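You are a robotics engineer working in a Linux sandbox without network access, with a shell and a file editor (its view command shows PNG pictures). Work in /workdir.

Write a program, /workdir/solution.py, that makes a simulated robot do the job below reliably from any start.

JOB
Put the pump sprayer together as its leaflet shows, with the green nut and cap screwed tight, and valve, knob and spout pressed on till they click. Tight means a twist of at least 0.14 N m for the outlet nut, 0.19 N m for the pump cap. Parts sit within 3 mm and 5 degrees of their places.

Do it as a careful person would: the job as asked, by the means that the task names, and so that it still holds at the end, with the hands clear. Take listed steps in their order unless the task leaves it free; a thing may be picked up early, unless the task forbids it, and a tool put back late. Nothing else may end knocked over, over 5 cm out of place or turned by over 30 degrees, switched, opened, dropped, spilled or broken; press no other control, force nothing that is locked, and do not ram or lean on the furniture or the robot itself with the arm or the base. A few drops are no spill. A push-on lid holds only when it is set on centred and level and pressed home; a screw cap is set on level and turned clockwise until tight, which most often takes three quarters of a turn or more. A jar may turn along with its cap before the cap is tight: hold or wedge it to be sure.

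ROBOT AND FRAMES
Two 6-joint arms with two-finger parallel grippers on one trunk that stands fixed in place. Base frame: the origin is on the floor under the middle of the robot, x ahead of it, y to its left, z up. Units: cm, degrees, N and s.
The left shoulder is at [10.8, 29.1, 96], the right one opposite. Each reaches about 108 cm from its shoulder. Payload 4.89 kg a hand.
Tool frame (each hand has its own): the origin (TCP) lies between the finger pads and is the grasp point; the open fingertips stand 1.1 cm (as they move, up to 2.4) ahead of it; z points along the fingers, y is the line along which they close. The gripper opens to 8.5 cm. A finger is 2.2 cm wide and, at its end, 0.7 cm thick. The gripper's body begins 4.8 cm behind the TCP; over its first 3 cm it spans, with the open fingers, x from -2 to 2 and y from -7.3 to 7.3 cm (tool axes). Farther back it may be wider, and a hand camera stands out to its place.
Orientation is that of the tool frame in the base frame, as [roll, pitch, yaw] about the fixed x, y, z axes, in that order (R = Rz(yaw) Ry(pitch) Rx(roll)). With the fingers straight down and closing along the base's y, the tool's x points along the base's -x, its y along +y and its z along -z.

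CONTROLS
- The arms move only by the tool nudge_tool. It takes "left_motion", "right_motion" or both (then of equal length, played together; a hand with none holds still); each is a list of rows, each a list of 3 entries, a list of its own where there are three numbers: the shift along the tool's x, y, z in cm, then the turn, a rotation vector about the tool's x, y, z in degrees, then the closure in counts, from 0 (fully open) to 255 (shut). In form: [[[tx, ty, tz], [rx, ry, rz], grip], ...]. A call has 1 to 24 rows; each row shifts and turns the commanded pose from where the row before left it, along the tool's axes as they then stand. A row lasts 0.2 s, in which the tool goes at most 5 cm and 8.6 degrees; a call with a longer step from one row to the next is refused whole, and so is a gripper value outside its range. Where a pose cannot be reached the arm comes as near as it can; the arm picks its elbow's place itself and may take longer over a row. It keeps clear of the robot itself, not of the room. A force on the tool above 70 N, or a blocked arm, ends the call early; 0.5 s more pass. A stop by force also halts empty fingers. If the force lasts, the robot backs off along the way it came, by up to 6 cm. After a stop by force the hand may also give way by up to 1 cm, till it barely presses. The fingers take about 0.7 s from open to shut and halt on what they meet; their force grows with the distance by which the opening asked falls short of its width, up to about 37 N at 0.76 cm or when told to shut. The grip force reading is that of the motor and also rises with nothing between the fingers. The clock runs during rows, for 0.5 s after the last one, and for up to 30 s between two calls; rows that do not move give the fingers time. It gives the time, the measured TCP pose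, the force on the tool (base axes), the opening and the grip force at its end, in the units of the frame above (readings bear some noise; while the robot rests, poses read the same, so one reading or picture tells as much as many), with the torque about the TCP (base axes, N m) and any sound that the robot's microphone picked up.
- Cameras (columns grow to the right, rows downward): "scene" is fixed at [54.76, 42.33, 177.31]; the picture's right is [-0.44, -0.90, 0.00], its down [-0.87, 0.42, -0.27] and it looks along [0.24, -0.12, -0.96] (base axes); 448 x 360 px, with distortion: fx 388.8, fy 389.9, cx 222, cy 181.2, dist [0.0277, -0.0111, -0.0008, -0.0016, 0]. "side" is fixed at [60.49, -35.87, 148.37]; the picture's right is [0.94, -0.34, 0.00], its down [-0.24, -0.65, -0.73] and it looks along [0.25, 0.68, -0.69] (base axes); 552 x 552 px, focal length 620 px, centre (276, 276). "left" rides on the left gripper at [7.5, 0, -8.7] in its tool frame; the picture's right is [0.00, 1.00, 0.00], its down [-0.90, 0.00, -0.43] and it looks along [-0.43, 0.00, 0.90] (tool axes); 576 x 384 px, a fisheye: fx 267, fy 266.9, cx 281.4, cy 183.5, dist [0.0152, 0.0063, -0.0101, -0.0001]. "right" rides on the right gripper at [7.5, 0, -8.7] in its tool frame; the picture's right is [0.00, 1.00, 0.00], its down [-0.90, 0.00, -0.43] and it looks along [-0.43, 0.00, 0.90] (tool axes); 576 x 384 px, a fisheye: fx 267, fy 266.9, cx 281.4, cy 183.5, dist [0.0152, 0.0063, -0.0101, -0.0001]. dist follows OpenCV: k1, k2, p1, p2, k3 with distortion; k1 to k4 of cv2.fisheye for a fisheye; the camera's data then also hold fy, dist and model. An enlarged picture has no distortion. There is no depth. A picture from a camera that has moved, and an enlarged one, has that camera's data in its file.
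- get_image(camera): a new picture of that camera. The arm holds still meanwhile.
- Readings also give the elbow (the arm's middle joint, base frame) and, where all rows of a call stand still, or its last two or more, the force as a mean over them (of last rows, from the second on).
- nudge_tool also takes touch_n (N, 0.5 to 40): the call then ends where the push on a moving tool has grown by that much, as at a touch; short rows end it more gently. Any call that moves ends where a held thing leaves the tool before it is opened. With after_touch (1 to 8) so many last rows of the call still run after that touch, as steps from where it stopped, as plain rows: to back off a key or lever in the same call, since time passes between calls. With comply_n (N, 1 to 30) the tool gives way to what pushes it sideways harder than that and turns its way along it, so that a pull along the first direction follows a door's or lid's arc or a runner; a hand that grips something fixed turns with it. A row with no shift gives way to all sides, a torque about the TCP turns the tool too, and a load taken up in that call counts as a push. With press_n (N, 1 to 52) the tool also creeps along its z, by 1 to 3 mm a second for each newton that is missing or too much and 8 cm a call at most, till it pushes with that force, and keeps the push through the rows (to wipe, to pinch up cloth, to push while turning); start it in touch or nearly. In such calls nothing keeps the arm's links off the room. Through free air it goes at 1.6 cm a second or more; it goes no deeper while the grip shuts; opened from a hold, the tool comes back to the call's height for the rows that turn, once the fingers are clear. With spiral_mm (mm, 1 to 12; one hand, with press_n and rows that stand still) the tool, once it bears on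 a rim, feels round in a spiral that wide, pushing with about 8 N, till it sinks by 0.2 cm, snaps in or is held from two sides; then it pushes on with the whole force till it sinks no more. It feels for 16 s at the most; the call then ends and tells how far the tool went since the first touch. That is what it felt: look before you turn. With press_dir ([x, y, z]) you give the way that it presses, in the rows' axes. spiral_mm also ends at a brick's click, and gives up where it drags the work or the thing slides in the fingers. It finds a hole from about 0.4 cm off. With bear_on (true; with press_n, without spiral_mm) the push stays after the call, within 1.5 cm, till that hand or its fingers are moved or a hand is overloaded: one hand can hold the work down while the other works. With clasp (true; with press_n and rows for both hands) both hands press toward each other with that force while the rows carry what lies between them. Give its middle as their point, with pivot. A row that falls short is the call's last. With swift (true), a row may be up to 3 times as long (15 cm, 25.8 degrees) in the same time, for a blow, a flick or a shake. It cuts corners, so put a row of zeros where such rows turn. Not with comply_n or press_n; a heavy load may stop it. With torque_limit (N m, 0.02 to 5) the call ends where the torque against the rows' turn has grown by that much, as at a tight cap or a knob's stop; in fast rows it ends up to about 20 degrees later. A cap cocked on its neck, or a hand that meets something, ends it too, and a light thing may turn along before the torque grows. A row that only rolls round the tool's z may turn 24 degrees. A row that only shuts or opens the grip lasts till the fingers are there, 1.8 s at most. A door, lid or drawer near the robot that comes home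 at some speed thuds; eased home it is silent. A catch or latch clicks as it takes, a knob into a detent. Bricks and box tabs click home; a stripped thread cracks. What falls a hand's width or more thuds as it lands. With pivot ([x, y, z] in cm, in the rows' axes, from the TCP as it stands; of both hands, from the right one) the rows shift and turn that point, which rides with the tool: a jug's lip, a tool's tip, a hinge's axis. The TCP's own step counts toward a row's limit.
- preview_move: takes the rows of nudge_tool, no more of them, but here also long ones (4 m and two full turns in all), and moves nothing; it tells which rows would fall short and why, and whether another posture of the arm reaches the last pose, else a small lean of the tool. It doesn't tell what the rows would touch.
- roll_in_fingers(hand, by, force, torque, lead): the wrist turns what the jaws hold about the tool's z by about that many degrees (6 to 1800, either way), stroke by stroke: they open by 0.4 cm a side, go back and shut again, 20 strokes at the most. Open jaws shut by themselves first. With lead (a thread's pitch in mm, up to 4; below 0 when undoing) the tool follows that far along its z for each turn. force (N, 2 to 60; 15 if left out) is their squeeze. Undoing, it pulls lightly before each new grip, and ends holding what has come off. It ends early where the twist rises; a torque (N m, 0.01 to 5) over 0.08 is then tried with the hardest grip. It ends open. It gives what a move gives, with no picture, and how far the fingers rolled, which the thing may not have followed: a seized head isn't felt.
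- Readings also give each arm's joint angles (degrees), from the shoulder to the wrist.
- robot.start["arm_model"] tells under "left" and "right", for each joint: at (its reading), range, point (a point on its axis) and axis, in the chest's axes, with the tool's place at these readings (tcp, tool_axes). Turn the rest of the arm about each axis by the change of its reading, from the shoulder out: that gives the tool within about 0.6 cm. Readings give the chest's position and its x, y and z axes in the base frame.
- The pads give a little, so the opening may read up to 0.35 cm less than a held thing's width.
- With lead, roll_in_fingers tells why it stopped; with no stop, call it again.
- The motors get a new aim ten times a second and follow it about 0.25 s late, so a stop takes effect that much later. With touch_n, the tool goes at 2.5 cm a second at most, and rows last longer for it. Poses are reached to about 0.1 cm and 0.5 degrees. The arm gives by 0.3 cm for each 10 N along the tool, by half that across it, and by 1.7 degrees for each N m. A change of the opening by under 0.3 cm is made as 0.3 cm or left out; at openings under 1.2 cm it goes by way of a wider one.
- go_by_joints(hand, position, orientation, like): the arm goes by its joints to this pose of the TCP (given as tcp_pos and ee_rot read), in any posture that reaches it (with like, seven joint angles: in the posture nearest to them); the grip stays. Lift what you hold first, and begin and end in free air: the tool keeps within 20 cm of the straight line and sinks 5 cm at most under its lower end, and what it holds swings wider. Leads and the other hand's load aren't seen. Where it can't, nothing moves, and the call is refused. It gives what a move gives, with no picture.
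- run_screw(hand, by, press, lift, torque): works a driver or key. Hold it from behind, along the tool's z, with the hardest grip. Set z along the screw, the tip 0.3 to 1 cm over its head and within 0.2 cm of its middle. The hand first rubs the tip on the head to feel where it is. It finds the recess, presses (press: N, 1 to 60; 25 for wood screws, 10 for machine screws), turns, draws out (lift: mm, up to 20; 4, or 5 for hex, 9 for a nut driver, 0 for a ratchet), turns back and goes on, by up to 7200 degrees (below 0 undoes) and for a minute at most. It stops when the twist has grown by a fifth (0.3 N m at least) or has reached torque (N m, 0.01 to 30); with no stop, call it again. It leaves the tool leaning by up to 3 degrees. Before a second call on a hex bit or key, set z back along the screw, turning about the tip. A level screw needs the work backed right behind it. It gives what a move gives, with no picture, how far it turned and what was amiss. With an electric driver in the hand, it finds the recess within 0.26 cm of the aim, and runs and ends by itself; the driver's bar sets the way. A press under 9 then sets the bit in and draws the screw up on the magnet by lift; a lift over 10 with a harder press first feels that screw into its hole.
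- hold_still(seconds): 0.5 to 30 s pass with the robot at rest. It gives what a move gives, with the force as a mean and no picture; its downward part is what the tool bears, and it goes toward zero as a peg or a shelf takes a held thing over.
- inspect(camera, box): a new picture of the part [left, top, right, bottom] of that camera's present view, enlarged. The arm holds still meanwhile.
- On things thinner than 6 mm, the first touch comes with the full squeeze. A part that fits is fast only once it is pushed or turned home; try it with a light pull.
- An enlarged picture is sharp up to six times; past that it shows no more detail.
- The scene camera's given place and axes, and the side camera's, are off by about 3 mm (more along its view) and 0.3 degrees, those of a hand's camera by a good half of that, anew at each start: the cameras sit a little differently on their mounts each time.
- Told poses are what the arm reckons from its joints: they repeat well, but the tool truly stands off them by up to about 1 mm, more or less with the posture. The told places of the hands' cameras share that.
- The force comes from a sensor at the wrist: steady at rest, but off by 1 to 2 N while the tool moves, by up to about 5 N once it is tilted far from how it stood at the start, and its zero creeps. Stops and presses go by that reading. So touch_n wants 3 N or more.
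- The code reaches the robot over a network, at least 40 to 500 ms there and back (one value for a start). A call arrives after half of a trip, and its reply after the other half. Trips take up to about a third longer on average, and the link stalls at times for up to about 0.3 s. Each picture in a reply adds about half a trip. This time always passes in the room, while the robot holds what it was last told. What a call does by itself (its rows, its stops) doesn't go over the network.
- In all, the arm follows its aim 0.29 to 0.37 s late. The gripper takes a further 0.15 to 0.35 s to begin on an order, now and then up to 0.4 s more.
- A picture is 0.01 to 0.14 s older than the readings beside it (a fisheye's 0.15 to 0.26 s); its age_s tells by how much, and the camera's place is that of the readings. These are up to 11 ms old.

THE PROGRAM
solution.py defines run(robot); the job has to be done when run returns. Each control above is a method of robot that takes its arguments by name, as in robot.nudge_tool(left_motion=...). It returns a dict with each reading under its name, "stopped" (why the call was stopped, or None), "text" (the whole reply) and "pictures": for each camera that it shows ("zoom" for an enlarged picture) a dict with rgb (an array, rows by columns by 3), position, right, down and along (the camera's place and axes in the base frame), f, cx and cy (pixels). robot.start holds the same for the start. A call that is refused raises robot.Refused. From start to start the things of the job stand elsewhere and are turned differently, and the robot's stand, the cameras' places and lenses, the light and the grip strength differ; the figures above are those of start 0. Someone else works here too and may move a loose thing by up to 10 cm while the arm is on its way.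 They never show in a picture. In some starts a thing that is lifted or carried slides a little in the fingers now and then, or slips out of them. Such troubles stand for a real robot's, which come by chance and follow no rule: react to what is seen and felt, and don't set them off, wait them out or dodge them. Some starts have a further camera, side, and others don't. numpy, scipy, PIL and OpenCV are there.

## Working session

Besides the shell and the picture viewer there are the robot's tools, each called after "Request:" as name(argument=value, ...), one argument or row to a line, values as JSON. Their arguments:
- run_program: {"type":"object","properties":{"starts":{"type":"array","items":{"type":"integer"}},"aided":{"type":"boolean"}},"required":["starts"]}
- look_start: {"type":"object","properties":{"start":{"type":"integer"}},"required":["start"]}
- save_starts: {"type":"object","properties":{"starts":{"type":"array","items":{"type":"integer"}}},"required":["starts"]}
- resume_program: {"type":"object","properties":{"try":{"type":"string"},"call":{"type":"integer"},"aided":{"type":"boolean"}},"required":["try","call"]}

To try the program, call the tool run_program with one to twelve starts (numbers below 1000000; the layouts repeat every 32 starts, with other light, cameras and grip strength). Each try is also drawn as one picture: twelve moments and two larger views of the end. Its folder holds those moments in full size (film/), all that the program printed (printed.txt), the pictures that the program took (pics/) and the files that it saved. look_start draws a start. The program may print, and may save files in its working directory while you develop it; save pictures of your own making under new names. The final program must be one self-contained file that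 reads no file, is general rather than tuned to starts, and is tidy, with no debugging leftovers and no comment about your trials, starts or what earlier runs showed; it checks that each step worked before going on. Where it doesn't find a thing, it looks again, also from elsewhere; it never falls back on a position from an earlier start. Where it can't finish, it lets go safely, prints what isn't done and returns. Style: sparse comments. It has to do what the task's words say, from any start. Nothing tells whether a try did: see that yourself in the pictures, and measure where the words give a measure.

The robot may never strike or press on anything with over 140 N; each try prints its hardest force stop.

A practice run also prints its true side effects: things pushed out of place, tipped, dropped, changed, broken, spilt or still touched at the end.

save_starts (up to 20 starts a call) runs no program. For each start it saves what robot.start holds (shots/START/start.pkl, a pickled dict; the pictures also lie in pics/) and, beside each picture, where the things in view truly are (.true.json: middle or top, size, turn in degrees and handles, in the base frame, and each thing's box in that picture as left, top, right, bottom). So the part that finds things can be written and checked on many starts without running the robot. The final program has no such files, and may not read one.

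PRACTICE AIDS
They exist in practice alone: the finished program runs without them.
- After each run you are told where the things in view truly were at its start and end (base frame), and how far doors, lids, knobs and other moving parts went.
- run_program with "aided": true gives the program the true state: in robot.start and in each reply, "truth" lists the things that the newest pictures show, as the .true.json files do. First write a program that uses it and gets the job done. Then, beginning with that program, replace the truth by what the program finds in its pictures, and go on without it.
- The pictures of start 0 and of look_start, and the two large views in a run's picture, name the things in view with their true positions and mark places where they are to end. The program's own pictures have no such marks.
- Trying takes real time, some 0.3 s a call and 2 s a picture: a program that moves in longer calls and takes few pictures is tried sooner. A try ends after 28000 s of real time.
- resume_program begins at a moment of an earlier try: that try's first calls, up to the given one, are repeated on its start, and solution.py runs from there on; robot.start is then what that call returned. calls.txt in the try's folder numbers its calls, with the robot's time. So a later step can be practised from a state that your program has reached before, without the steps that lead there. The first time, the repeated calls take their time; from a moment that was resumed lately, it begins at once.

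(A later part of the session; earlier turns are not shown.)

```bash
cd /workdir && cat src/04_arm.py src/05_scene.py
```

```text
# ---------------------------------------------------------------- the arm

UPPER_ARM, FOREARM, WRIST_SIDE, WRIST_OUT, HAND_LENGTH = 42.5, 39.2, 13.4, 10.0, 24.2
FULL_GAP, GIVE = 8.5, 0.048
CAMERA = frame((7.5, 0, -8.7), (-0.43, 0, 0.903), Y)

Posture = namedtuple('Posture', 'elbow wrist centre out across bend roll')


def fingertip(gap):
    """How far the fingertips stand ahead of the TCP at that opening."""
    return np.sqrt(32.66 - (gap / 2 - 0.58) ** 2) - 3.33


def finger_shape(gap):
    shape, inner, tip = Shape(), gap / 2, fingertip(gap)
    for side in (HOME, turn(Z, 180)):
        shape.box(None, (-1.1, 1.1), (inner, inner + 0.7), (tip - 3.8, tip), side)
        shape.box(None, (-0.8, 0.8), (inner + 0.7, inner + 1.4), (tip - 4.2, tip - 0.6), side)
    return shape


def palm_shape(gap):
    shape, inner, tip = Shape(), gap / 2, fingertip(gap)
    for side in (HOME, turn(Z, 180)):
        shape.box(None, (-1.5, 1.5), (inner, inner + 3.2), (tip - 5.7, tip - 4.0), side)
        shape.box(None, (-2, 2), (inner, 6.1 + 0.15 * gap), (-9.5, tip - 5.7), side)
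    shape.box(None, (-2, 2), (-4.2, 4.2), (-10.5, -4.8)).rod(3.8, -14, -8.4)
    return shape.box(None, (-5.4, -2.9), (-1.8, 1.8), (-12.2, -8.4))


@functools.lru_cache(None)
def hand_points(gap):
    """Points on the fingers, and on the rest of the hand with its camera."""
    camera = Shape().box(None, (6.4, 10), (-2.2, 2.2), (-11.7, -8.4))
    return finger_shape(gap).skin(0.75), palm_shape(gap).add(camera).skin(2.0)


class Arm:
    """One arm: where its links lie for a pose of the tool, and its moves."""

    def __init__(self, robot, side):
        self.robot, self.side = robot, side
        self.reading, self.clicked = robot.start, False
        self.base = np.add(robot.start['arm_model'][side]['point'][0], robot.start['chest position'])
        self.offset = -WRIST_SIDE if side == 'left' else WRIST_SIDE
        self.aim = self.pose
        self.first_heading = heading(self.aim[:3, 3] - self.base)
        self.closure = round(255 * max(0, 1 - self.gap / FULL_GAP))

    def note(self, reading):
        self.reading = reading
        self.clicked |= 'snap' in str(reading.get('heard'))

    def read(self, name):
        return np.array(self.reading[f'{self.side}_{name}'], float)

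    @property
    def pose(self):
        rotation = Rotation.from_euler('xyz', self.read('ee_rot'), degrees=True)
        return pose_of(self.read('tcp_pos'), rotation.as_matrix())

    @property
    def gap(self):
        return float(self.read('finger_gap'))

    def posture(self, poses):
        poses = np.reshape(poses, (-1, 4, 4))
        x, y, z, position = poses[:, :3].transpose(2, 0, 1)
        centre = position - HAND_LENGTH * z
        away = centre - self.base
        pan = np.arctan2(away[:, 1], away[:, 0])
        pan -= np.arcsin(np.clip(self.offset / norm(away[:, :2], axis=1), -1, 1))
        ahead = np.stack([np.cos(pan), np.sin(pan), 0 * pan], 1)
        across = np.cross(Z, ahead)
        out = unit(np.cross(z, across))
        wrist = centre - WRIST_OUT * out - self.offset * across
        far, high = ((wrist - self.base) * ahead).sum(1), wrist[:, 2] - self.base[2]
        cosine = (far ** 2 + high ** 2 - UPPER_ARM ** 2 - FOREARM ** 2) / (2 * UPPER_ARM * FOREARM)
        bend = np.arccos(np.clip(cosine, -1, 1))
        lift = np.arctan2(far, high) - np.arctan2(FOREARM * np.sin(bend),
                                                  UPPER_ARM + FOREARM * np.cos(bend))
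        elbow = self.base + UPPER_ARM * (np.sin(lift)[:, None] * ahead + np.cos(lift)[:, None] * Z)
        roll = np.arctan2((y * out).sum(1), -(x * out).sum(1))
        return Posture(elbow, wrist, centre, out, across, np.degrees(bend), np.degrees(roll))

    def strain(self, poses):
        """A cost for each pose that grows toward the joints' limits, and is infinite past them."""
        poses = np.reshape(poses, (-1, 4, 4))
        posture = self.posture(poses)
        sideways = np.abs(angle(poses[:, :3, 2], posture.across) - 90)
        cost = (2 * ramp(posture.bend, 40, 10) ** 2 + ramp(posture.bend, 125, 150)
                + ramp(np.abs(posture.roll), 60, 165) ** 2 + ramp(sideways, 45, 65))
        within = ((posture.bend > 10) & (posture.bend < 150) & (np.abs(posture.roll) < 166)
                  & (sideways < 65) & (norm((posture.centre - self.base)[:, :2], axis=1) > 22))
        return np.where(within, cost, np.inf)

    def balls(self, poses):
        """Centres and radii of balls that hold the links, for each pose."""
        poses = np.reshape(poses, (-1, 4, 4))
        posture = self.posture(poses)
        beside = self.offset * posture.across
        chains = ((poses[:, :3, 3] - 16 * poses[:, :3, 2], posture.centre, 3, 5.0),
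                  (posture.centre, posture.wrist + beside, 3, 6.0),
                  (posture.wrist + beside, posture.wrist, 3, 6.8),
                  (posture.wrist, posture.elbow, 8, 5.5),
                  (posture.elbow, posture.elbow + beside, 3, 8.0))
        centres = [np.linspace(a, b, count, axis=1) for a, b, count, _ in chains]
        return np.hstack(centres), np.concatenate([[r] * count for *_, count, r in chains])

    def hand_shape(self):
        return Shape().add(finger_shape(self.gap), self.pose).add(palm_shape(self.gap), self.pose)

    def shape(self):
        shape = self.hand_shape()
        centres, radii = self.balls(self.pose)
        for centre, radius in zip(centres[0], 0.75 * radii):
            shape.rod(radius, -radius, radius, shift(centre))
        return shape

    def rolled(self, pose, roll):
        """The pose turned about the tool's z till the last joint stands at that angle."""
        return pose @ turn(Z, roll - self.posture(pose).roll[0])

    def drawn_in(self, pose, height, back):
        """The pose at that height, and nearer to the shoulder as far as there is room."""
        inward = (self.base - pose[:3, 3]) * [1, 1, 0]
        return shift((height - pose[2, 3]) * Z + unit(inward) * np.clip(norm(inward) - 45, 0, back)) @ pose

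    def glide(self, a, b):
        """Poses from a to b on a straight way that keeps the last joint within its range."""
        first, last = self.posture([a, b]).roll
        axis, lean = np.cross(a[:3, 2], b[:3, 2]) + 1e-9, angle(a[:3, 2], b[:3, 2])
        least = int(max(distance(a, b) / 4.5, abs(last - first) / 8, lean / 8)) + 1
        for count in range(least, 2 * least + 8):
            poses = [self.rolled(shift((b - a)[:3, 3] * s) @ turn(axis, lean * s, a[:3, 3]) @ a,
                                 first + (last - first) * s) for s in np.arange(count + 1) / count]
            if max(norm(rotation_between(*pair)) for pair in zip(poses, poses[1:])) < 8.3:
                break
        return through(poses)

    def follow(self, poses, **options):
        """Moves through the poses, a row for each; tells why it stopped early, if it did."""
        for first in range(0, len(poses), 24):
            aims = [self.aim, *poses[first:first + 24]]
            rows = [[apply(inv(a), b[:3, 3]).tolist(), rotation_between(a, b).tolist(), self.closure]
                    for a, b in zip(aims, aims[1:])]
            self.note(self.robot.nudge_tool(**{f'{self.side}_motion': rows}, **options))
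            self.aim = aims[-1]
            if self.reading['stopped']:
                self.aim = self.pose
                return self.reading['stopped']
            if 'press_n' in options:
                self.aim = self.pose @ shift(0, 0, GIVE * abs(self.read('force')[2]))
                return None
        self.track()
        return None

    def track(self):
        """Corrects the reckoned aim by what the motors' rounding doesn't explain."""
        pose = self.pose
        error = np.r_[(pose - self.aim)[:3, 3], self.aim[:3, :3] @ rotation_between(self.aim, pose)]
        rounding = np.repeat([0.06, 0.35], 3)
        excess = twist(error - np.clip(error, -rounding, rounding))
        self.aim = pose_of(self.aim[:3, 3] + excess[:3, 3], excess[:3, :3] @ self.aim[:3, :3])

    def slide(self, goal, step=4.5, **options):
        return self.follow(straight(self.aim, goal, step), **options)

    def lift(self, height, step=1.5, **options):
        return self.slide(shift(0, 0, height) @ self.aim, step, **options)

    def press(self, force):
        self.follow([self.aim] * 6, press_n=force)

    def ease(self):
        self.slide(self.pose)

    def wind(self, degrees, force, **options):
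        """Turns the tool clockwise under a push; gives how far it went and why it stopped."""
        roll = self.posture(self.pose).roll[0]
        stopped = self.slide(self.aim @ turn(Z, degrees), press_n=force, **options)
        return self.posture(self.pose).roll[0] - roll, stopped

    def set_gap(self, gap):
        closure = int(np.clip(round(255 * (1 - gap / FULL_GAP)), 0, 255))
        if closure != self.closure:
            self.closure = closure
            self.follow([self.aim])

    def settle(self):
        self.note(self.robot.hold_still(seconds=0.5))

    def tuck(self, swing=0):
        """A pose up near the shoulder, out of the scene camera's way."""
        spot = self.base + 29 * level(self.first_heading + np.sign(self.offset) * swing) + 16 * Z
        return self.rolled(frame(spot, -Z, X), 0)


# ---------------------------------------------------------------- where things are

PARTS = ('tube', 'nut', 'valve', 'ring', 'barrel', 'plunger', 'cap', 'knob', 'spout')
# the slants of its axis at which a part can lie on the table
LYING = {'tube': [87.5], 'nut': [90, 98], 'valve': [90, 103.5], 'barrel': [86.7], 'plunger': [92.5],
         'cap': [90], 'knob': [68, 90], 'spout': [90]}
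UPSIDE_DOWN = ('nut', 'valve', 'barrel', 'cap', 'knob')
HOLES = {'tube': TUBE_HOLE @ shift(0, 0, 1.2), 'plunger': PLUNGER_HOLE @ shift(0, 0, 1.2)}
HOLDERS = {'spout': ('rest', shift(0, 0, 1.0)), **{name: ('block', hole) for name, hole in HOLES.items()}}
BLOB_CUES = {'tube': 'blue', 'nut': 'green', 'valve': 'red', 'ring': 'orange', 'cap': 'green',
             'knob': 'yellow', 'spout': 'brass', 'block': 'wood', 'rest': 'wood'}
FLAT = (2, 2, 0.01, 0.01, 0.01, 10)
# scores of a fit: good enough from several sides, good enough in one view, and too good to doubt
FAIR, SURE, CLEAR = 0.46, 0.52, 0.66


def resting(name, pose):
    """The pose shifted so that the part rests on the table with its middle over the origin."""
    middle = apply(pose, SHAPES[name].middle)
    return shift(-middle[0], -middle[1], TABLE_Z - SHAPES[name].lowest(pose)) @ pose


def on_side(name, slants, step):
    return [turn(Z, yaw) @ turn(Y, slant) @ turn(Z, roll) for yaw in range(0, 360, step)
            for slant in slants for roll in ((82, -82) if name == 'spout' else (0,))]


@functools.lru_cache(None)
def stances(name, step, has_fallen):
    """The ways in which a thing is laid out on the table, or else those in which it may have fallen."""
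    lies = name in ('nut', 'valve', 'spout')
    poses = on_side(name, LYING[name], step) if name in LYING and lies != has_fallen else []
    if has_fallen:
        poses += [turn(X, 180)] * (name in UPSIDE_DOWN)
    elif name not in ('tube', 'spout'):
        poses += [turn(Z, yaw) for yaw in range(0, 360, step if name in ('tank', 'block') else 360)]
    return [resting(name, pose) for pose in poses]


def settled(name, pose):
    """The pose that a part takes when it is let go just over the table."""
    stance = min(stances(name, 1, False) + stances(name, 1, True), key=lambda stance:
                 angle(stance[:3, 2], pose[:3, 2]) + (name == 'spout') * angle(stance[:3, 0], pose[:3, 0]))
    return shift(apply(pose, SHAPES[name].middle) * [1, 1, 0]) @ stance


@functools.lru_cache(None)
def tumbles(name):
    """Poses of a part that touches the table and is turned every way."""
    poses = []
    for slant in range(0, 91 if name == 'ring' else 181, 15):
        count = round(23 * np.sin(np.radians(slant))) + 1
        poses += [turn(Z, 360 * i / count) @ turn(Y, slant) @ turn(Z, roll) for i in range(count)
                  for roll in range(0, 360, 24 if name == 'spout' else 360)]
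    return [resting(name, pose) for pose in poses]


class Scene:
    """The last known pose of each thing. A part that has a seat on a thing goes with it."""

    def __init__(self):
        self.poses, self.seats, self.last_seen = {}, {}, {}

    def put(self, name, pose):
        self.poses[name] = pose
        self.poses.update({part: pose @ self.seats[part][1] for part in self.riders(name)})

    def correct(self, name, pose):
        """Takes a finer pose of a thing; a small error in it is one that all things share."""
        error = pose[:3, 3] - self.poses[name][:3, 3]
        if norm(error) < 1.3:
            self.poses = {thing: shift(error) @ old for thing, old in self.poses.items()}
        self.put(name, pose)

    def seat(self, name, base, seat):
        self.seats[name] = base, seat
        self.poses[name] = self.poses[base] @ seat

    def lose(self, name, last_seen):
        self.last_seen[name] = last_seen * [1, 1, 0] + TABLE_Z * Z
        self.poses.pop(name, None)
        self.seats.pop(name, None)

    def discover(self, name, pose):
        """Takes note of a thing on the table; the block comes with the parts that stand in it."""
        is_new = name not in self.poses
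        self.seats.pop(name, None)
        self.put(name, pose)
        for part in HOLES if is_new and name == 'block' else ():
            self.seat(part, name, HOLES[part])

    def riders(self, name):
        return [part for part, (base, _) in self.seats.items() if base == name]

    def loose(self):
        return [part for part in PARTS if part in self.poses and part not in self.seats]

    def is_covered(self, name):
        """Whether another part lies on top of this one."""
        skin, middle = apply(self.poses[name], SHAPES[name].skin(0.5)), self.middle(name)
        return any(Shape().add(SHAPES[part], self.poses[part]).crossed(middle + 99 * Z, skin, -0.2).any()
                   for part in self.loose() if self.middle(part)[2] > middle[2])

    def whole(self, name):
        """The shape of a thing with the parts on it."""
        shape = Shape().add(SHAPES[name])
        for part in self.riders(name):
            shape.add(SHAPES[part], self.seats[part][1])
        return shape

    def screen(self, view, name):
        """Tells a view what may hide a thing; a loose part can't borrow the edges of other things."""
        view.things = self.shape(skip=('table', name, *self.riders(name)))
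        view.margin = 0.25 if name in PARTS and name not in self.seats else -0.03

    def highest(self, names=None, skip=()):
        names = names or set(self.poses) - {'table', 'leaflet', *skip}
        return max(apply(self.poses[name], SHAPES[name].corners)[:, 2].max() for name in names)

    def middle(self, name):
        return apply(self.poses[name], SHAPES[name].middle)

    def gap(self, name, points):
        return SHAPES[name].gap(apply(inv(self.poses[name]), points))

    def shape(self, skip=()):
        shape = Shape()
        for name, pose in self.poses.items():
            if name not in skip:
                shape.add(SHAPES[name], pose)
        return shape

    def clearance(self, points, radii=0.0, skip=()):
        """The distance from each ball to the nearest thing, up to 4 cm."""
        flat = points.reshape(-1, 3)
        radii = np.broadcast_to(radii, points.shape[:-1]).ravel()
        best = np.full(len(flat), 4.0)
        for name in self.poses:
            if name not in skip:
                offset = flat - self.middle(name)
                reach = 999 if name == 'table' else 1.3 * SHAPES[name].extent + 4 + radii
                close = np.flatnonzero(np.einsum('ij,ij->i', offset, offset) < reach ** 2)
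                best[close] = np.minimum(best[close], self.gap(name, flat[close]) - radii[close])
        return best.reshape(points.shape[:-1])

    def table_points(self, step, border=0.0):
        xs, ys = (np.linspace(border - h, h - border, round(2 * (h - border) / step) + 1)
                  for h in TABLE_HALF)
        return apply(self.poses['table'], [(x, y, 0) for x in xs for y in ys])

    def inside(self, points):
        """How far each point lies within the table's edge."""
        return (TABLE_HALF - np.abs(apply(inv(self.poses['table']), points)[..., :2])).min(-1)

    def white(self, view):
        """The colour cast of a camera, from the well-lit part of the grey table."""
        points = self.table_points(1.5, 2)
        colours = view.sample(view.project(points[view.shows(points)])[None])[0]
        colours = colours[colours.mean(1) > np.percentile(colours.mean(1), 40)]
        colour = np.median(colours, 0)
        return colour / colour.mean()

    def find_table(self, view):
        """Finds the table and the leaflet, which stands at its back."""
        ahead = view.on_plane(view.size / 2, TABLE_Z)
        guesses = [standing(*ahead[:2], yaw) for yaw in range(0, 180, 3)]
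        table = locate([view], SHAPES['table'], guesses, 45, FLAT).pose
        if table is None:
            return False
        options = []
        for quarter in range(4):
            pose = table @ turn(Z, 90 * quarter)
            if angle(pose[:3, 0], pose[:3, 3] * [1, 1, 0]) < 75:
                guesses = [pose @ standing(8, y, yaw, 0) for y in (-10, 10) for yaw in range(-16, 17, 4)]
                options.append((locate([view], SHAPES['leaflet'], guesses, 14, FLAT), pose))
        leaflet, table = max(options, key=lambda option: option[0].score)
        table = locate([view], SHAPES['table'], [table @ turn(Z, yaw) for yaw in (-2, 0, 2)], 3, FLAT)
        if min(table.score, leaflet.score) < 0.25:
            return False
        self.poses.update(table=table.pose, leaflet=leaflet.pose)
        return True

    def blobs(self, view, name, least):
        """Points on the table, block or tank with a thing's colour, each with the height of what bears it."""
        own = BLOB_CUES[name]
        mask = (cue_map(own, cv2.GaussianBlur(view.rgb, (0, 0), 1.2))[..., 0] > 0.4).astype(np.uint8)
        for cue, points in view.things.hulls:
            if cue in COLOURS and abs(COLOURS[cue][0] - COLOURS[own][0]) < 8:
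                pixels = np.clip(view.project(points), -4000, 4000).astype(np.int32)
                cv2.fillConvexPoly(mask, cv2.convexHull(pixels), 0)
        mask = cv2.morphologyEx(mask, cv2.MORPH_OPEN, np.ones((3, 3)))
        _, _, stats, centres = cv2.connectedComponentsWithStats(mask)
        over, spots = 5 if name == 'block' else 1.3, []
        for i in 1 + np.argsort(-stats[1:, cv2.CC_STAT_AREA])[:60]:
            for top in (0, 7.5, 10.4) if name in PARTS else (0,):
                point = view.on_plane(centres[i], TABLE_Z + top + over)[None]
                borne = view.things.gap(point - 1.2 * over * Z) < 0.5 if top else self.inside(point) > -2
                hidden = view.things.crossed(view.eye, point, -0.4) | view.robot.crossed(view.eye, point)
                if borne & ~hidden and stats[i, cv2.CC_STAT_AREA] > least * view.scale(point[0]) ** 2:
                    spots.append((point[0], top))
        return spots[:14]

    def spacing(self, name, pose):
        """How far a thing at that pose is from all others; below zero within them."""
        skin = apply(pose, SHAPES[name].skin(0.15 * SHAPES[name].extent))
        return self.clearance(skin, skip=('table', name, *self.riders(name))).min()

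    def judge(self, name, fit, doubt, must_lean=False):
        """Lowers the score of a fit by the doubt, and further where a thing could hardly be so."""
        if not fit.score or self.inside(apply(fit.pose, SHAPES[name].middle)) < 0:
            return NO_FIT
        spacing = self.spacing(name, fit.pose)
        sunk = TABLE_Z - SHAPES[name].lowest(fit.pose)
        doubt += ramp(max(-spacing, sunk), 0.3, 1.6) ** 2 + 0.15 * (must_lean and spacing > 0.6)
        return Fit(fit.pose, max(fit.score - doubt, 0))

    def search(self, view, name, any_way=False):
        """The best fit of a thing anywhere on the table; a part may also have fallen or lean on things."""
        self.screen(view, name)
        shape, patch = self.whole(name), SHAPES[name].coloured(BLOB_CUES.get(name))
        anchor = (patch.min(0) + patch.max(0)) / 2
        size = norm(patch - anchor, axis=1).max()
        if name in BLOB_CUES:
            spots = self.blobs(view, name, min(0.7, 0.3 * size ** 2))
            spread = 0.7 + (1.3 if name == 'tube' else 0.65) * size
        else:
            spots, spread = [(point + 2 * Z, 0) for point in self.table_points(2 * size, size)], 1.25 * size

        def at(poses, point, top):
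            anchors = [apply(pose, anchor) for pose in poses]
            return [shift(view.on_plane(view.project(point), own[2] + top) - own) @ pose
                    for pose, own in zip(poses, anchors)]

        best, leads = NO_FIT, []
        for has_fallen in {False, any_way}:
            rough = [(locate([view], shape, at(stances(name, 15, has_fallen), *spot), spread, FLAT), spot)
                     for spot in spots if stances(name, 15, has_fallen)]
            leads += rough
            for fit, (_, top) in sorted(rough, key=lambda item: -item[0].score)[:3]:
                if fit.score > 0.3:
                    guesses = at(stances(name, 5, has_fallen), apply(fit.pose, anchor), top)
                    fit = locate([view], shape, guesses, 0.6 * size, FLAT)
                    best = best_of([best, self.judge(name, fit, 0.03 * has_fallen)])
        for _, spot in sorted(leads, key=lambda item: -item[0].score)[:2] if any_way and name in PARTS else ():
            if best.score < SURE or best.score < CLEAR and self.spacing(name, best.pose) < 0.8:
                fit = locate_freely([view], shape, at(tumbles(name), *spot), spread)
                best = best_of([best, self.judge(name, fit, 0.04, must_lean=True)])
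        return best

    def examine(self, views, name, point):
        """The best fit of a part near a point in views from several sides, whichever way it lies."""
        shape = SHAPES[name]
        spread = 1.5 + 0.5 * shape.extent
        for view in views:
            self.screen(view, name)
        guesses = [shift(point * [1, 1, 0]) @ pose for pose in stances(name, 6, False) + stances(name, 6, True)]
        best = self.judge(name, locate(views, shape, guesses, spread, (1, 1, 0.05, 0.5, 0.5, 7)), 0)
        if best.score < CLEAR or self.spacing(name, best.pose) < 0.8:
            guesses = [shift(point - apply(pose, shape.middle)) @ pose for pose in tumbles(name)]
            best = best_of([best, self.judge(name, locate_freely(views, shape, guesses, spread), 0.02)])
        return best
```

```bash
cd /workdir && cat src/06_eyes.py src/07_hand.py
```

```text
# ---------------------------------------------------------------- cameras

class Overhead:
    """The scene camera, enlarged tile by tile."""

    def __init__(self, robot, arms):
        self.robot, self.arms, self.white = robot, arms, 1.0
        self.size = np.array(robot.start['pictures']['scene']['rgb'].shape[1::-1])

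    def picture(self):
        tile, tiles = np.round(self.size / 2.8), []
        for cell in sorted(itertools.product((0, 0.5, 1), repeat=2), key=lambda c: -c.count(0.5)):
            corner = np.round((self.size - tile) * cell)
            box = np.r_[corner, corner + tile].astype(int).tolist()
            tiles.append(self.robot.inspect(camera='scene', box=box)['pictures']['zoom'])
        return stitch(tiles)

    def view(self, picture=None):
        view = View(picture or self.picture(), self.white)
        for arm in self.arms:
            view.robot.add(arm.shape())
        return view


class HandCamera:
    def __init__(self, robot, arm):
        self.robot, self.arm = robot, arm
        self.white, self.mount = 1.0, np.zeros(6)
        lens = robot.start['pictures'][arm.side]
        self.focal, self.centre = lens['f'], np.array([lens['cx'], lens['cy']])
        self.size = np.array(lens['rgb'].shape[1::-1])

    def view(self, points, border=12):
        """A view of these points, as large as it can be."""
        self.arm.settle()
        local = apply(inv(self.arm.pose @ CAMERA), points)
        off_axis = np.radians(angle(local, Z))[:, None]
        pixels = np.clip(self.centre + self.focal * off_axis * unit(local[:, :2]), 0, self.size)
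        half = np.clip(np.ptp(pixels, axis=0).max() / 2 + border, 50, self.size[1] / 2)
        middle = np.clip((pixels.min(0) + pixels.max(0)) / 2, half, self.size - half)
        box = np.r_[middle - half, middle + half].astype(int).tolist()
        picture = self.robot.inspect(camera=self.arm.side, box=box)['pictures']['zoom']
        view = View(picture, self.white, self.mount)
        view.robot = self.arm.hand_shape()
        return view

    def calibrate(self, sightings, tank):
        """Solves for the camera's mount and the tank's pose from fits in several views."""
        marks = np.vstack([circle(5.6, 10.4, 6), circle(1.6, 13, 4), circle(6.2, 5, 3),
                           apply(OUTLET, circle(0.5, 12, 3)), apply(VALVE_BOSS, circle(0.5, 12, 3))])
        seen = [view.project(apply(pose, marks)) for view, pose in sightings]
        spread = np.r_[[0.3] * 3, [0.3] * 3, 9, 9, 90, [0.03] * 3 * len(sightings)]

        def placed(unknown):
            return shift(*unknown[6:8], 0) @ tank @ turn(Z, unknown[8])

        def misses(unknown):
            parts = [unknown / spread]
            for (view, _), pixels, slip in zip(sightings, seen, unknown[9:].reshape(-1, 3)):
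                view.pose = shift(slip) @ view.told @ twist(unknown[:6])
                parts.append((view.project(apply(placed(unknown), marks)) - pixels).ravel())
            return np.concatenate(parts)

        unknown = least_squares(misses, np.zeros(len(spread)), x_scale=spread, loss='soft_l1').x
        self.mount = unknown[:6]
        return placed(unknown), np.sqrt(np.mean(misses(unknown)[len(spread):] ** 2))


# ---------------------------------------------------------------- handling

# The fingers aim at the point of the part's axis at that height and reach past it. The hand
# leans from the axis by one of the slants and is turned about it by one of the yaws. It may
# stand aside to pinch a wall, be rolled to take the part by its ends, and give way to the table.
AROUND = range(0, 360, 5)
Grip = namedtuple('Grip', 'width height reach slants yaws aside roll give', defaults=[AROUND, 0, 0, 0.5])
Plan = namedtuple('Plan', 'cost tool width')
# Poses for a part in the frame of a thing, with the cost of going on from each.
Goals = namedtuple('Goals', 'base poses costs')
NO_PLAN = Plan(np.inf, None, 0)
STAND_OFF, LEEWAY = 6.0, 1.0
# costs for a grip that turns the part as it may, for a pose with hardly any room, and for none at all
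CLUMSY, CRAMPED, HOPELESS = 9.0, 20.0, 100.0
FACES = {'tank': circle(6.3, 10.4), 'rest': circle(3.3, 0)}


@functools.lru_cache(None)
def spins(yaws):
    return np.array([turn(Z, yaw) for yaw in yaws])


def pinches(grip, slant, part):
    """The poses of the tool for a grip, as far as they point down and stay off the table."""
    tip = fingertip(grip.width)
    tools = (part @ spins(grip.yaws) @ shift(0, 0, grip.height) @ turn(Y, 180 + slant)
             @ turn(Z, grip.roll) @ shift(0, grip.aside, grip.reach - tip))
    tools = tools[workable(tools)]
    ends = list(itertools.product((-1.1, 1.1), (-grip.width / 2 - 1.2, grip.width / 2 + 1.2), [tip]))
    back = np.maximum(TABLE_Z + 0.15 - apply_each(tools, np.array(ends))[..., 2].min(1), 0) / -tools[:, 2, 2]
    tools[:, :3, 3] -= tools[:, :3, 2] * back[:, None]
    return tools[back < grip.give]


def grasps(name, part, grips):
    """Sets of tool poses that hold a part alike, each with the grip's width and a cost."""
    if name != 'spout' and angle(part[:3, 2], Z) % 170 > 20:
        part = frame(part[:3, 3], part[:3, 2], Z)
    for rank, grip in enumerate(grips):
        for slant in sorted({*grip.slants, *np.negative(grip.slants)}, key=abs):
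            for yaws in zip(grip.yaws) if name == 'spout' else [grip.yaws]:
                yield pinches(grip._replace(yaws=yaws), slant, part), grip.width, rank + end_on(name, slant)


def clamps(name, part):
    """As grasps, but across the part however it lies: at its middle, or toward the end of a long one."""
    shape = SHAPES[name]
    skin = apply(part, shape.skin(0.4))
    for along, yaw in itertools.product((0, -3, 3) if shape.extent > 5 else (0,), range(0, 180, 10)):
        point, across = apply(part, shape.middle + along * Z), level(yaw + 90)
        between = skin[np.abs((skin - point) @ level(yaw)) < 1.5] - point
        low, high = np.percentile(between @ across, (0, 100))
        if high - low + LEEWAY < FULL_GAP:
            grip = Grip(high - low, 0, 0.6, range(-55, 56, 5), (yaw, yaw + 180), give=1.7)
            centre = shift(point + across * (low + high) / 2)
            tools = np.concatenate([pinches(grip, slant, centre) for slant in grip.slants])
            yield tools, grip.width, CLUMSY + grip.width / 4 + abs(along) / 3


def workable(tools):
    return (tools[:, 2, 2] < -0.53) & (np.abs(tools[:, 2, 1]) < 0.3)


def awkward(tools):
    lean = angle(tools[:, :3, 2], -Z) / 45
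    return (lean + lean ** 2) / 2 + 4 * np.abs(tools[:, 2, 1])


def end_on(name, slant):
    """A cost for a grip in which the camera looks along the part; a long one's foot is then hidden."""
    if SHAPES[name].extent > 5:
        return 4 * ramp(abs(slant - 36), 32, 16)
    return ramp(abs((slant - 28 + 90) % 180 - 90), 30, 10)


class Hand:
    """The working arm with its camera: it plans its ways, looks, picks up and sets down."""

    def __init__(self, robot, arm, scene):
        self.arm, self.scene, self.camera = arm, scene, HandCamera(robot, arm)
        self.held, self.hold, self.width = None, HOME, 0.0
        self.misses = []

    @property
    def foot(self):
        return (self.arm.pose @ self.hold)[:3, 3]

    def room(self, tools, gap, skip=()):
        """For each pose of the tool, the clearance of fingers, hand and arm beyond their margins."""
        fingers, palm = (apply_each(tools, points) for points in hand_points(round(gap, 1)))
        free = self.scene.clearance
        room = np.min([free(fingers, skip=(*skip, 'table')).min(1) - 0.1,
                       free(palm, skip=skip).min(1) - 0.5,
                       free(*self.arm.balls(tools), skip=skip).min(1) - 0.8], axis=0)
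        return np.where(fingers[..., 2].min(1) > TABLE_Z + 0.06, room, -1.0)

    def cheapest(self, tools, gap, name, extra=0.0, rise=2.0, back=STAND_OFF, bound=np.inf):
        """The best of these poses to work at, coming along the fingers or from above, with its cost."""
        best = Plan(bound, None, gap)
        if not len(tools):
            return NO_PLAN
        stages = np.array([tools, tools @ shift(0, 0, -back), shift(0, 0, rise) @ tools])
        costs = self.arm.strain(stages).reshape(3, -1).mean(0) + self.effort(tools) + extra
        for batch in np.split(np.argsort(costs), range(12, len(tools), 40)):
            room = np.full(len(batch), 4.0)
            for stage in stages:
                able = (costs[batch] < best.cost) & (room > -0.3)
                if able.any():
                    room[able] = np.minimum(room[able], self.room(stage[batch[able]], gap, (name,)))
            total = costs[batch] + 2 * ramp(room, 2, 0) ** 2 + CRAMPED * (room < 0) * (1 - room)
            total[room <= -0.3] = np.inf
            if total.min() < best.cost:
                best = Plan(total.min(), tools[batch[total.argmin()]], gap)
        return NO_PLAN if best.tool is None else best

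    def effort(self, tools):
        """A small cost for being far from the present pose."""
        rolls = self.arm.posture(tools).roll - self.arm.posture(self.arm.aim).roll
        return (norm(tools[:, :3, 3] - self.arm.aim[:3, 3], axis=1) / 100 + np.abs(rolls) / 300
                + angle(tools[:, :3, 2], self.arm.aim[:3, 2]) / 200)

    def shortfall(self, path):
        """By how much a way lacks clearance, less near its ends, or takes a part to the table's edge."""
        poses = np.array([self.arm.aim, *through([self.arm.aim, *path], 2.3)])
        if not np.isfinite(self.arm.strain(poses[1:])).all():
            return np.inf
        room = self.room(poses, self.arm.gap, (self.held,))
        tips, risk = poses[:, :3, 3], 0.0
        if self.held:
            load = apply_each(poses @ self.hold, SHAPES[self.held].skin(1.0))
            room = np.minimum(room, self.scene.clearance(load, skip=(self.held,)).min(1))
            inside = self.scene.inside(load.mean(1))
            risk = 0.5 * ramp(min(inside[0], inside[-1], 7) - inside.min(), 1, 15)
        asked = np.minimum(room[0] + 0.15 * norm(tips - tips[0], axis=1),
                           room[-1] + 0.15 * norm(tips - tips[-1], axis=1))
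        return max((np.minimum(asked - 0.05, 1.6) - room).max(), 0) + risk

    def low_ways(self, goal):
        """Ways that stay near the height of their start, and rise only close to the goal."""
        start = self.arm.aim
        poses = self.arm.glide(start, goal)
        left = norm((np.array(poses) - goal)[:, :2, 3], axis=1)
        for rise, within, over in sorted(itertools.product((0, 3, 7), (9, 13, 18), (0, 2.5)), key=sum):
            if start[2, 3] + rise < goal[2, 3] - 3 and within < left[0]:
                heights = np.interp(left, (within - 4, within), (goal[2, 3] + over, start[2, 3] + rise))
                raised = [shift(0, 0, z - pose[2, 3]) @ pose for pose, z in zip(poses, heights)]
                yield through([start, shift(0, 0, rise) @ start, *raised, goal])

    def ways(self, goal):
        """Ways to a pose, best first: low with a part in the hand, else over all things on the table."""
        arm, start = self.arm, self.arm.aim
        if self.held or distance(start, goal) < 7:
            yield from self.low_ways(goal) if self.held else ()
            yield arm.glide(start, goal)
        ends = np.vstack([Z * fingertip(0), apply(self.hold, SHAPES[self.held].corners) if self.held else Z])
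        below = max(-(ends @ pose[2, :3]).min() for pose in (start, goal))
        low = max(start[2, 3], goal[2, 3])
        safe = max(low, self.scene.highest(skip=(self.held,)) + below + 2)
        over = sorted(itertools.product(safe + np.array([0, 4, 9, 15]), (0, 7, 16, 28)), key=sum)
        under = list(itertools.product(np.arange(low, safe, 4), (0, 7)))
        for top, back in under + over if self.held else over + under[::-1]:
            a, b = (arm.drawn_in(pose, top, back) for pose in (start, goal))
            yield straight(start, a) + arm.glide(a, b) + straight(b, goal)
        yield arm.glide(start, goal)

    def travel(self, goal):
        least, best = np.inf, None
        for path in self.ways(goal):
            lack = self.shortfall(path)
            if lack < least:
                least, best = lack, path
            if not lack:
                break
        if least > 1.0:
            raise NoWay('there is no clear way')
        self.check(self.arm.follow(best))

    def check(self, stopped=None):
        if stopped:
            self.arm.settle()
        name = self.held
        if name and (self.arm.gap < 0.3 or 'left the tool' in str(stopped)):
            self.held = None
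            self.scene.lose(name, self.arm.pose[:3, 3])
            raise Trouble(f'the {name} left the fingers')
        if name:
            self.scene.put(name, self.arm.pose @ self.hold)
        if name and abs(self.arm.gap - self.width) > 0.4:
            self.width = self.arm.gap
            raise Trouble(f'the {name} slid in the fingers')
        if stopped:
            raise Trouble(f'the arm was stopped: {stopped}')

    def viewpoint(self, target, aways, roll=None, sights=(), skip=None):
        """The best pose to see a point from, that far ahead of the fingers, and away from earlier sights."""
        leans = [turn(level(azimuth), lean) for lean in (0, 12, 25, 40, 55)
                 for azimuth in range(0, 360, 30 if lean else 360)]
        tools = [shift(target) @ lean @ turn(Y, 180) @ shift(0, 0, -away) for lean in leans for away in aways]
        tools = np.array([self.arm.rolled(tool, r) for tool in tools
                          for r in (range(-120, 121, 40) if roll is None else [roll])])
        eyes, things = (tools @ CAMERA)[:, :3, 3], self.scene.shape(skip=('table', self.held, skip))
        hidden = [things.crossed(target + offset, eyes) for offset in (3 * Z, *circle(1.5, 0.5, 3))]
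        extra = (angle(tools[:, :3, 2], -Z) / 25 + np.dot((2, 1, 1, 1), hidden) + norm(eyes - target, axis=1) / 20
                 + sum(5 * ramp(angle(eyes - target, sight), 55, 0) for sight in sights))
        best = self.cheapest(tools, self.arm.gap, self.held, extra, 0, 0)
        if best.cost > CRAMPED:
            raise NoWay('there is no place to look from')
        return best.tool

    def views_around(self, name, point, radius):
        """Views of a part at that point from three sides."""
        views = []
        for _ in range(3):
            with suppress(NoWay):
                self.travel(self.viewpoint(point, (11, 18), None, [view.eye - point for view in views], name))
            views.append(self.camera.view(point + np.vstack([circle(radius, 0), radius * Z / 2])))
        return views

    def view_of(self, *names):
        points = np.vstack([apply(self.scene.poses[name], FACES.get(name, SHAPES[name].corners))
                            for name in names])
        return self.camera.view(np.vstack([points + side for side in (X, -X, Y, -Y)]))

    def calibrate(self):
        """Looks at the tank from several sides, to learn how the camera sits on the hand."""
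        scene, sightings = self.scene, []
        self.arm.set_gap(FULL_GAP)
        for roll, away in ((0, 16), (-95, 9), (0, 8), (95, 9)):
            self.travel(self.viewpoint(apply(scene.poses['tank'], (0, 0, 11)), [away], roll))
            if not sightings:
                view = self.camera.view(scene.poses['tank'][:3, 3] + circle(30, 0))
                view.things = scene.shape(skip=('table',))
                self.camera.white = self.camera.white * scene.white(view)
            view = self.camera.view(apply(scene.poses['tank'], circle(7.3, 10.4)))
            scene.screen(view, 'tank')
            guesses = [scene.poses['tank'] @ turn(Z, yaw) for yaw in (-6, -3, 0, 3, 6)]
            fit = locate([view], SHAPES['tank'], guesses, 2.0, (1, 1, 0.5, 0.6, 0.6, 5))
            if fit.score < 0.5:
                raise Trouble('the tank is not where it was')
            sightings.append((view, fit.pose))
        tank, miss = self.camera.calibrate(sightings, scene.poses['tank'])
        if miss > 2.5:
            raise Trouble('the views of the tank disagree')
        scene.correct('tank', tank)

    def best_put(self, name, goals, hold, width, rise=2.0, bound=np.inf):
        """The best pose of the tool that brings a part, so held, to one of the goals."""
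        yaws = spins((0,) if name == 'spout' else AROUND[::1 + (len(goals.poses) > 1)])
        tools = (self.scene.poses[goals.base] @ goals.poses[:, None] @ yaws @ inv(hold)).reshape(-1, 4, 4)
        able = workable(tools)
        extra = np.repeat(goals.costs, len(yaws))[able] + awkward(tools[able])
        return self.cheapest(tools[able], width + LEEWAY, name, extra, rise, bound=bound)

    def shunned(self, tools):
        """A cost for poses like those from which a part was missed before."""
        return sum(3 * (np.abs(tools - miss)[:, :3].max(1) < (0.35, 0.35, 0.35, 1.0)).all(1)
                   for miss in self.misses)

    def plan(self, name, part, choices, goals=None, rise=2.0):
        """The best of the choices to take a part, so that it can go on to one of the goals."""
        best = NO_PLAN
        for tools, width, cost in choices:
            extra = cost + awkward(tools) + self.shunned(tools)
            cost, tool, _ = self.cheapest(tools, width + LEEWAY, name, extra, rise, bound=best.cost)
            if goals and tool is not None:
                cost += self.best_put(name, goals, inv(tool) @ part, width, bound=best.cost - cost).cost
            if cost < best.cost:
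                best = Plan(cost, tool, width)
        return best

    def take(self, name, plan, rise, is_exact):
        arm = self.arm
        self.misses.append(plan.tool)
        arm.set_gap(plan.width + LEEWAY)
        self.check(arm.slide(plan.tool @ shift(0, 0, -3.5)))
        if arm.slide(plan.tool, 0.5, touch_n=5):
            arm.settle()
            if distance(arm.pose, plan.tool) > (0.25 if is_exact else 0.9):
                raise Trouble(f'the fingers met something on their way to the {name}')
            arm.slide(arm.pose @ shift(0, 0, -0.1))
        arm.set_gap(0)
        if arm.gap < 0.35 or is_exact and not -0.45 < arm.gap - plan.width < 0.16:
            self.let_go(max(plan.width, arm.gap))
            raise Trouble(f'the {name} was missed')
        self.misses.pop()
        self.held, self.width = name, arm.gap
        self.scene.seats.pop(name, None)
        self.hold = inv(arm.pose) @ self.scene.poses[name]
        self.hold[1, 3] = (inv(plan.tool) @ self.scene.poses[name])[1, 3]
        self.check(arm.lift(rise))

    def let_go(self, width=None, back=STAND_OFF):
        arm = self.arm
        if self.held:
            self.scene.put(self.held, arm.pose @ self.hold)
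        self.held = None
        arm.set_gap((width or self.width) + LEEWAY)
        self.check(arm.slide(arm.aim @ shift(0, 0, -back), 2.0))

    def see_hold(self, view, yaws=(0,)):
        """Measures how the part sits in the fingers, if it can; small slips are the likelier ones."""
        self.check()
        tool, shape = self.arm.pose, SHAPES[self.held]
        view.things = Shape()
        pads, wobble = (0, 0, fingertip(self.width) - 0.7), 3 if self.held in ('ring', 'spout') else 0.7
        best = NO_FIT
        for slips, spread, doubt in (((0, -1.5, 1.5, -3, 3), 0.22, 0), (range(-30, 31, 3), 1.8, 0.15)):
            guesses = [tool @ turn(Y, slip, pads) @ self.hold @ turn(Z, yaw) for slip in slips for yaw in yaws]
            fit = locate([view], shape, guesses, spread, (0.3, 0.1, 0.15, wobble, 8, wobble), tool[:3, :3], False)
            if fit.score - doubt > best.score:
                best = fit
            if best.score > 0.7:
                break
        is_seen = best.score > (0.45 if self.held == 'spout' else 0.35)
        if is_seen:
            self.hold = inv(tool) @ best.pose
        self.scene.put(self.held, tool @ self.hold)
        return is_seen

    def centre_over(self, point):
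        """Shifts the hand till the foot of the held part is at that point."""
        arm = self.arm
        for _ in range(3):
            miss = point - self.foot
            if norm(miss[:2]) < 0.07 and abs(miss[2]) < 0.2:
                break
            self.check(arm.slide(shift(miss) @ arm.aim, 1.5))
            arm.settle()

    def lower(self, depth):
        """Goes straight down by that much, or till it touches; gives the height of the part's foot."""
        self.arm.lift(-depth, 0.45, touch_n=4)
        self.check()
        return self.foot[2]
```

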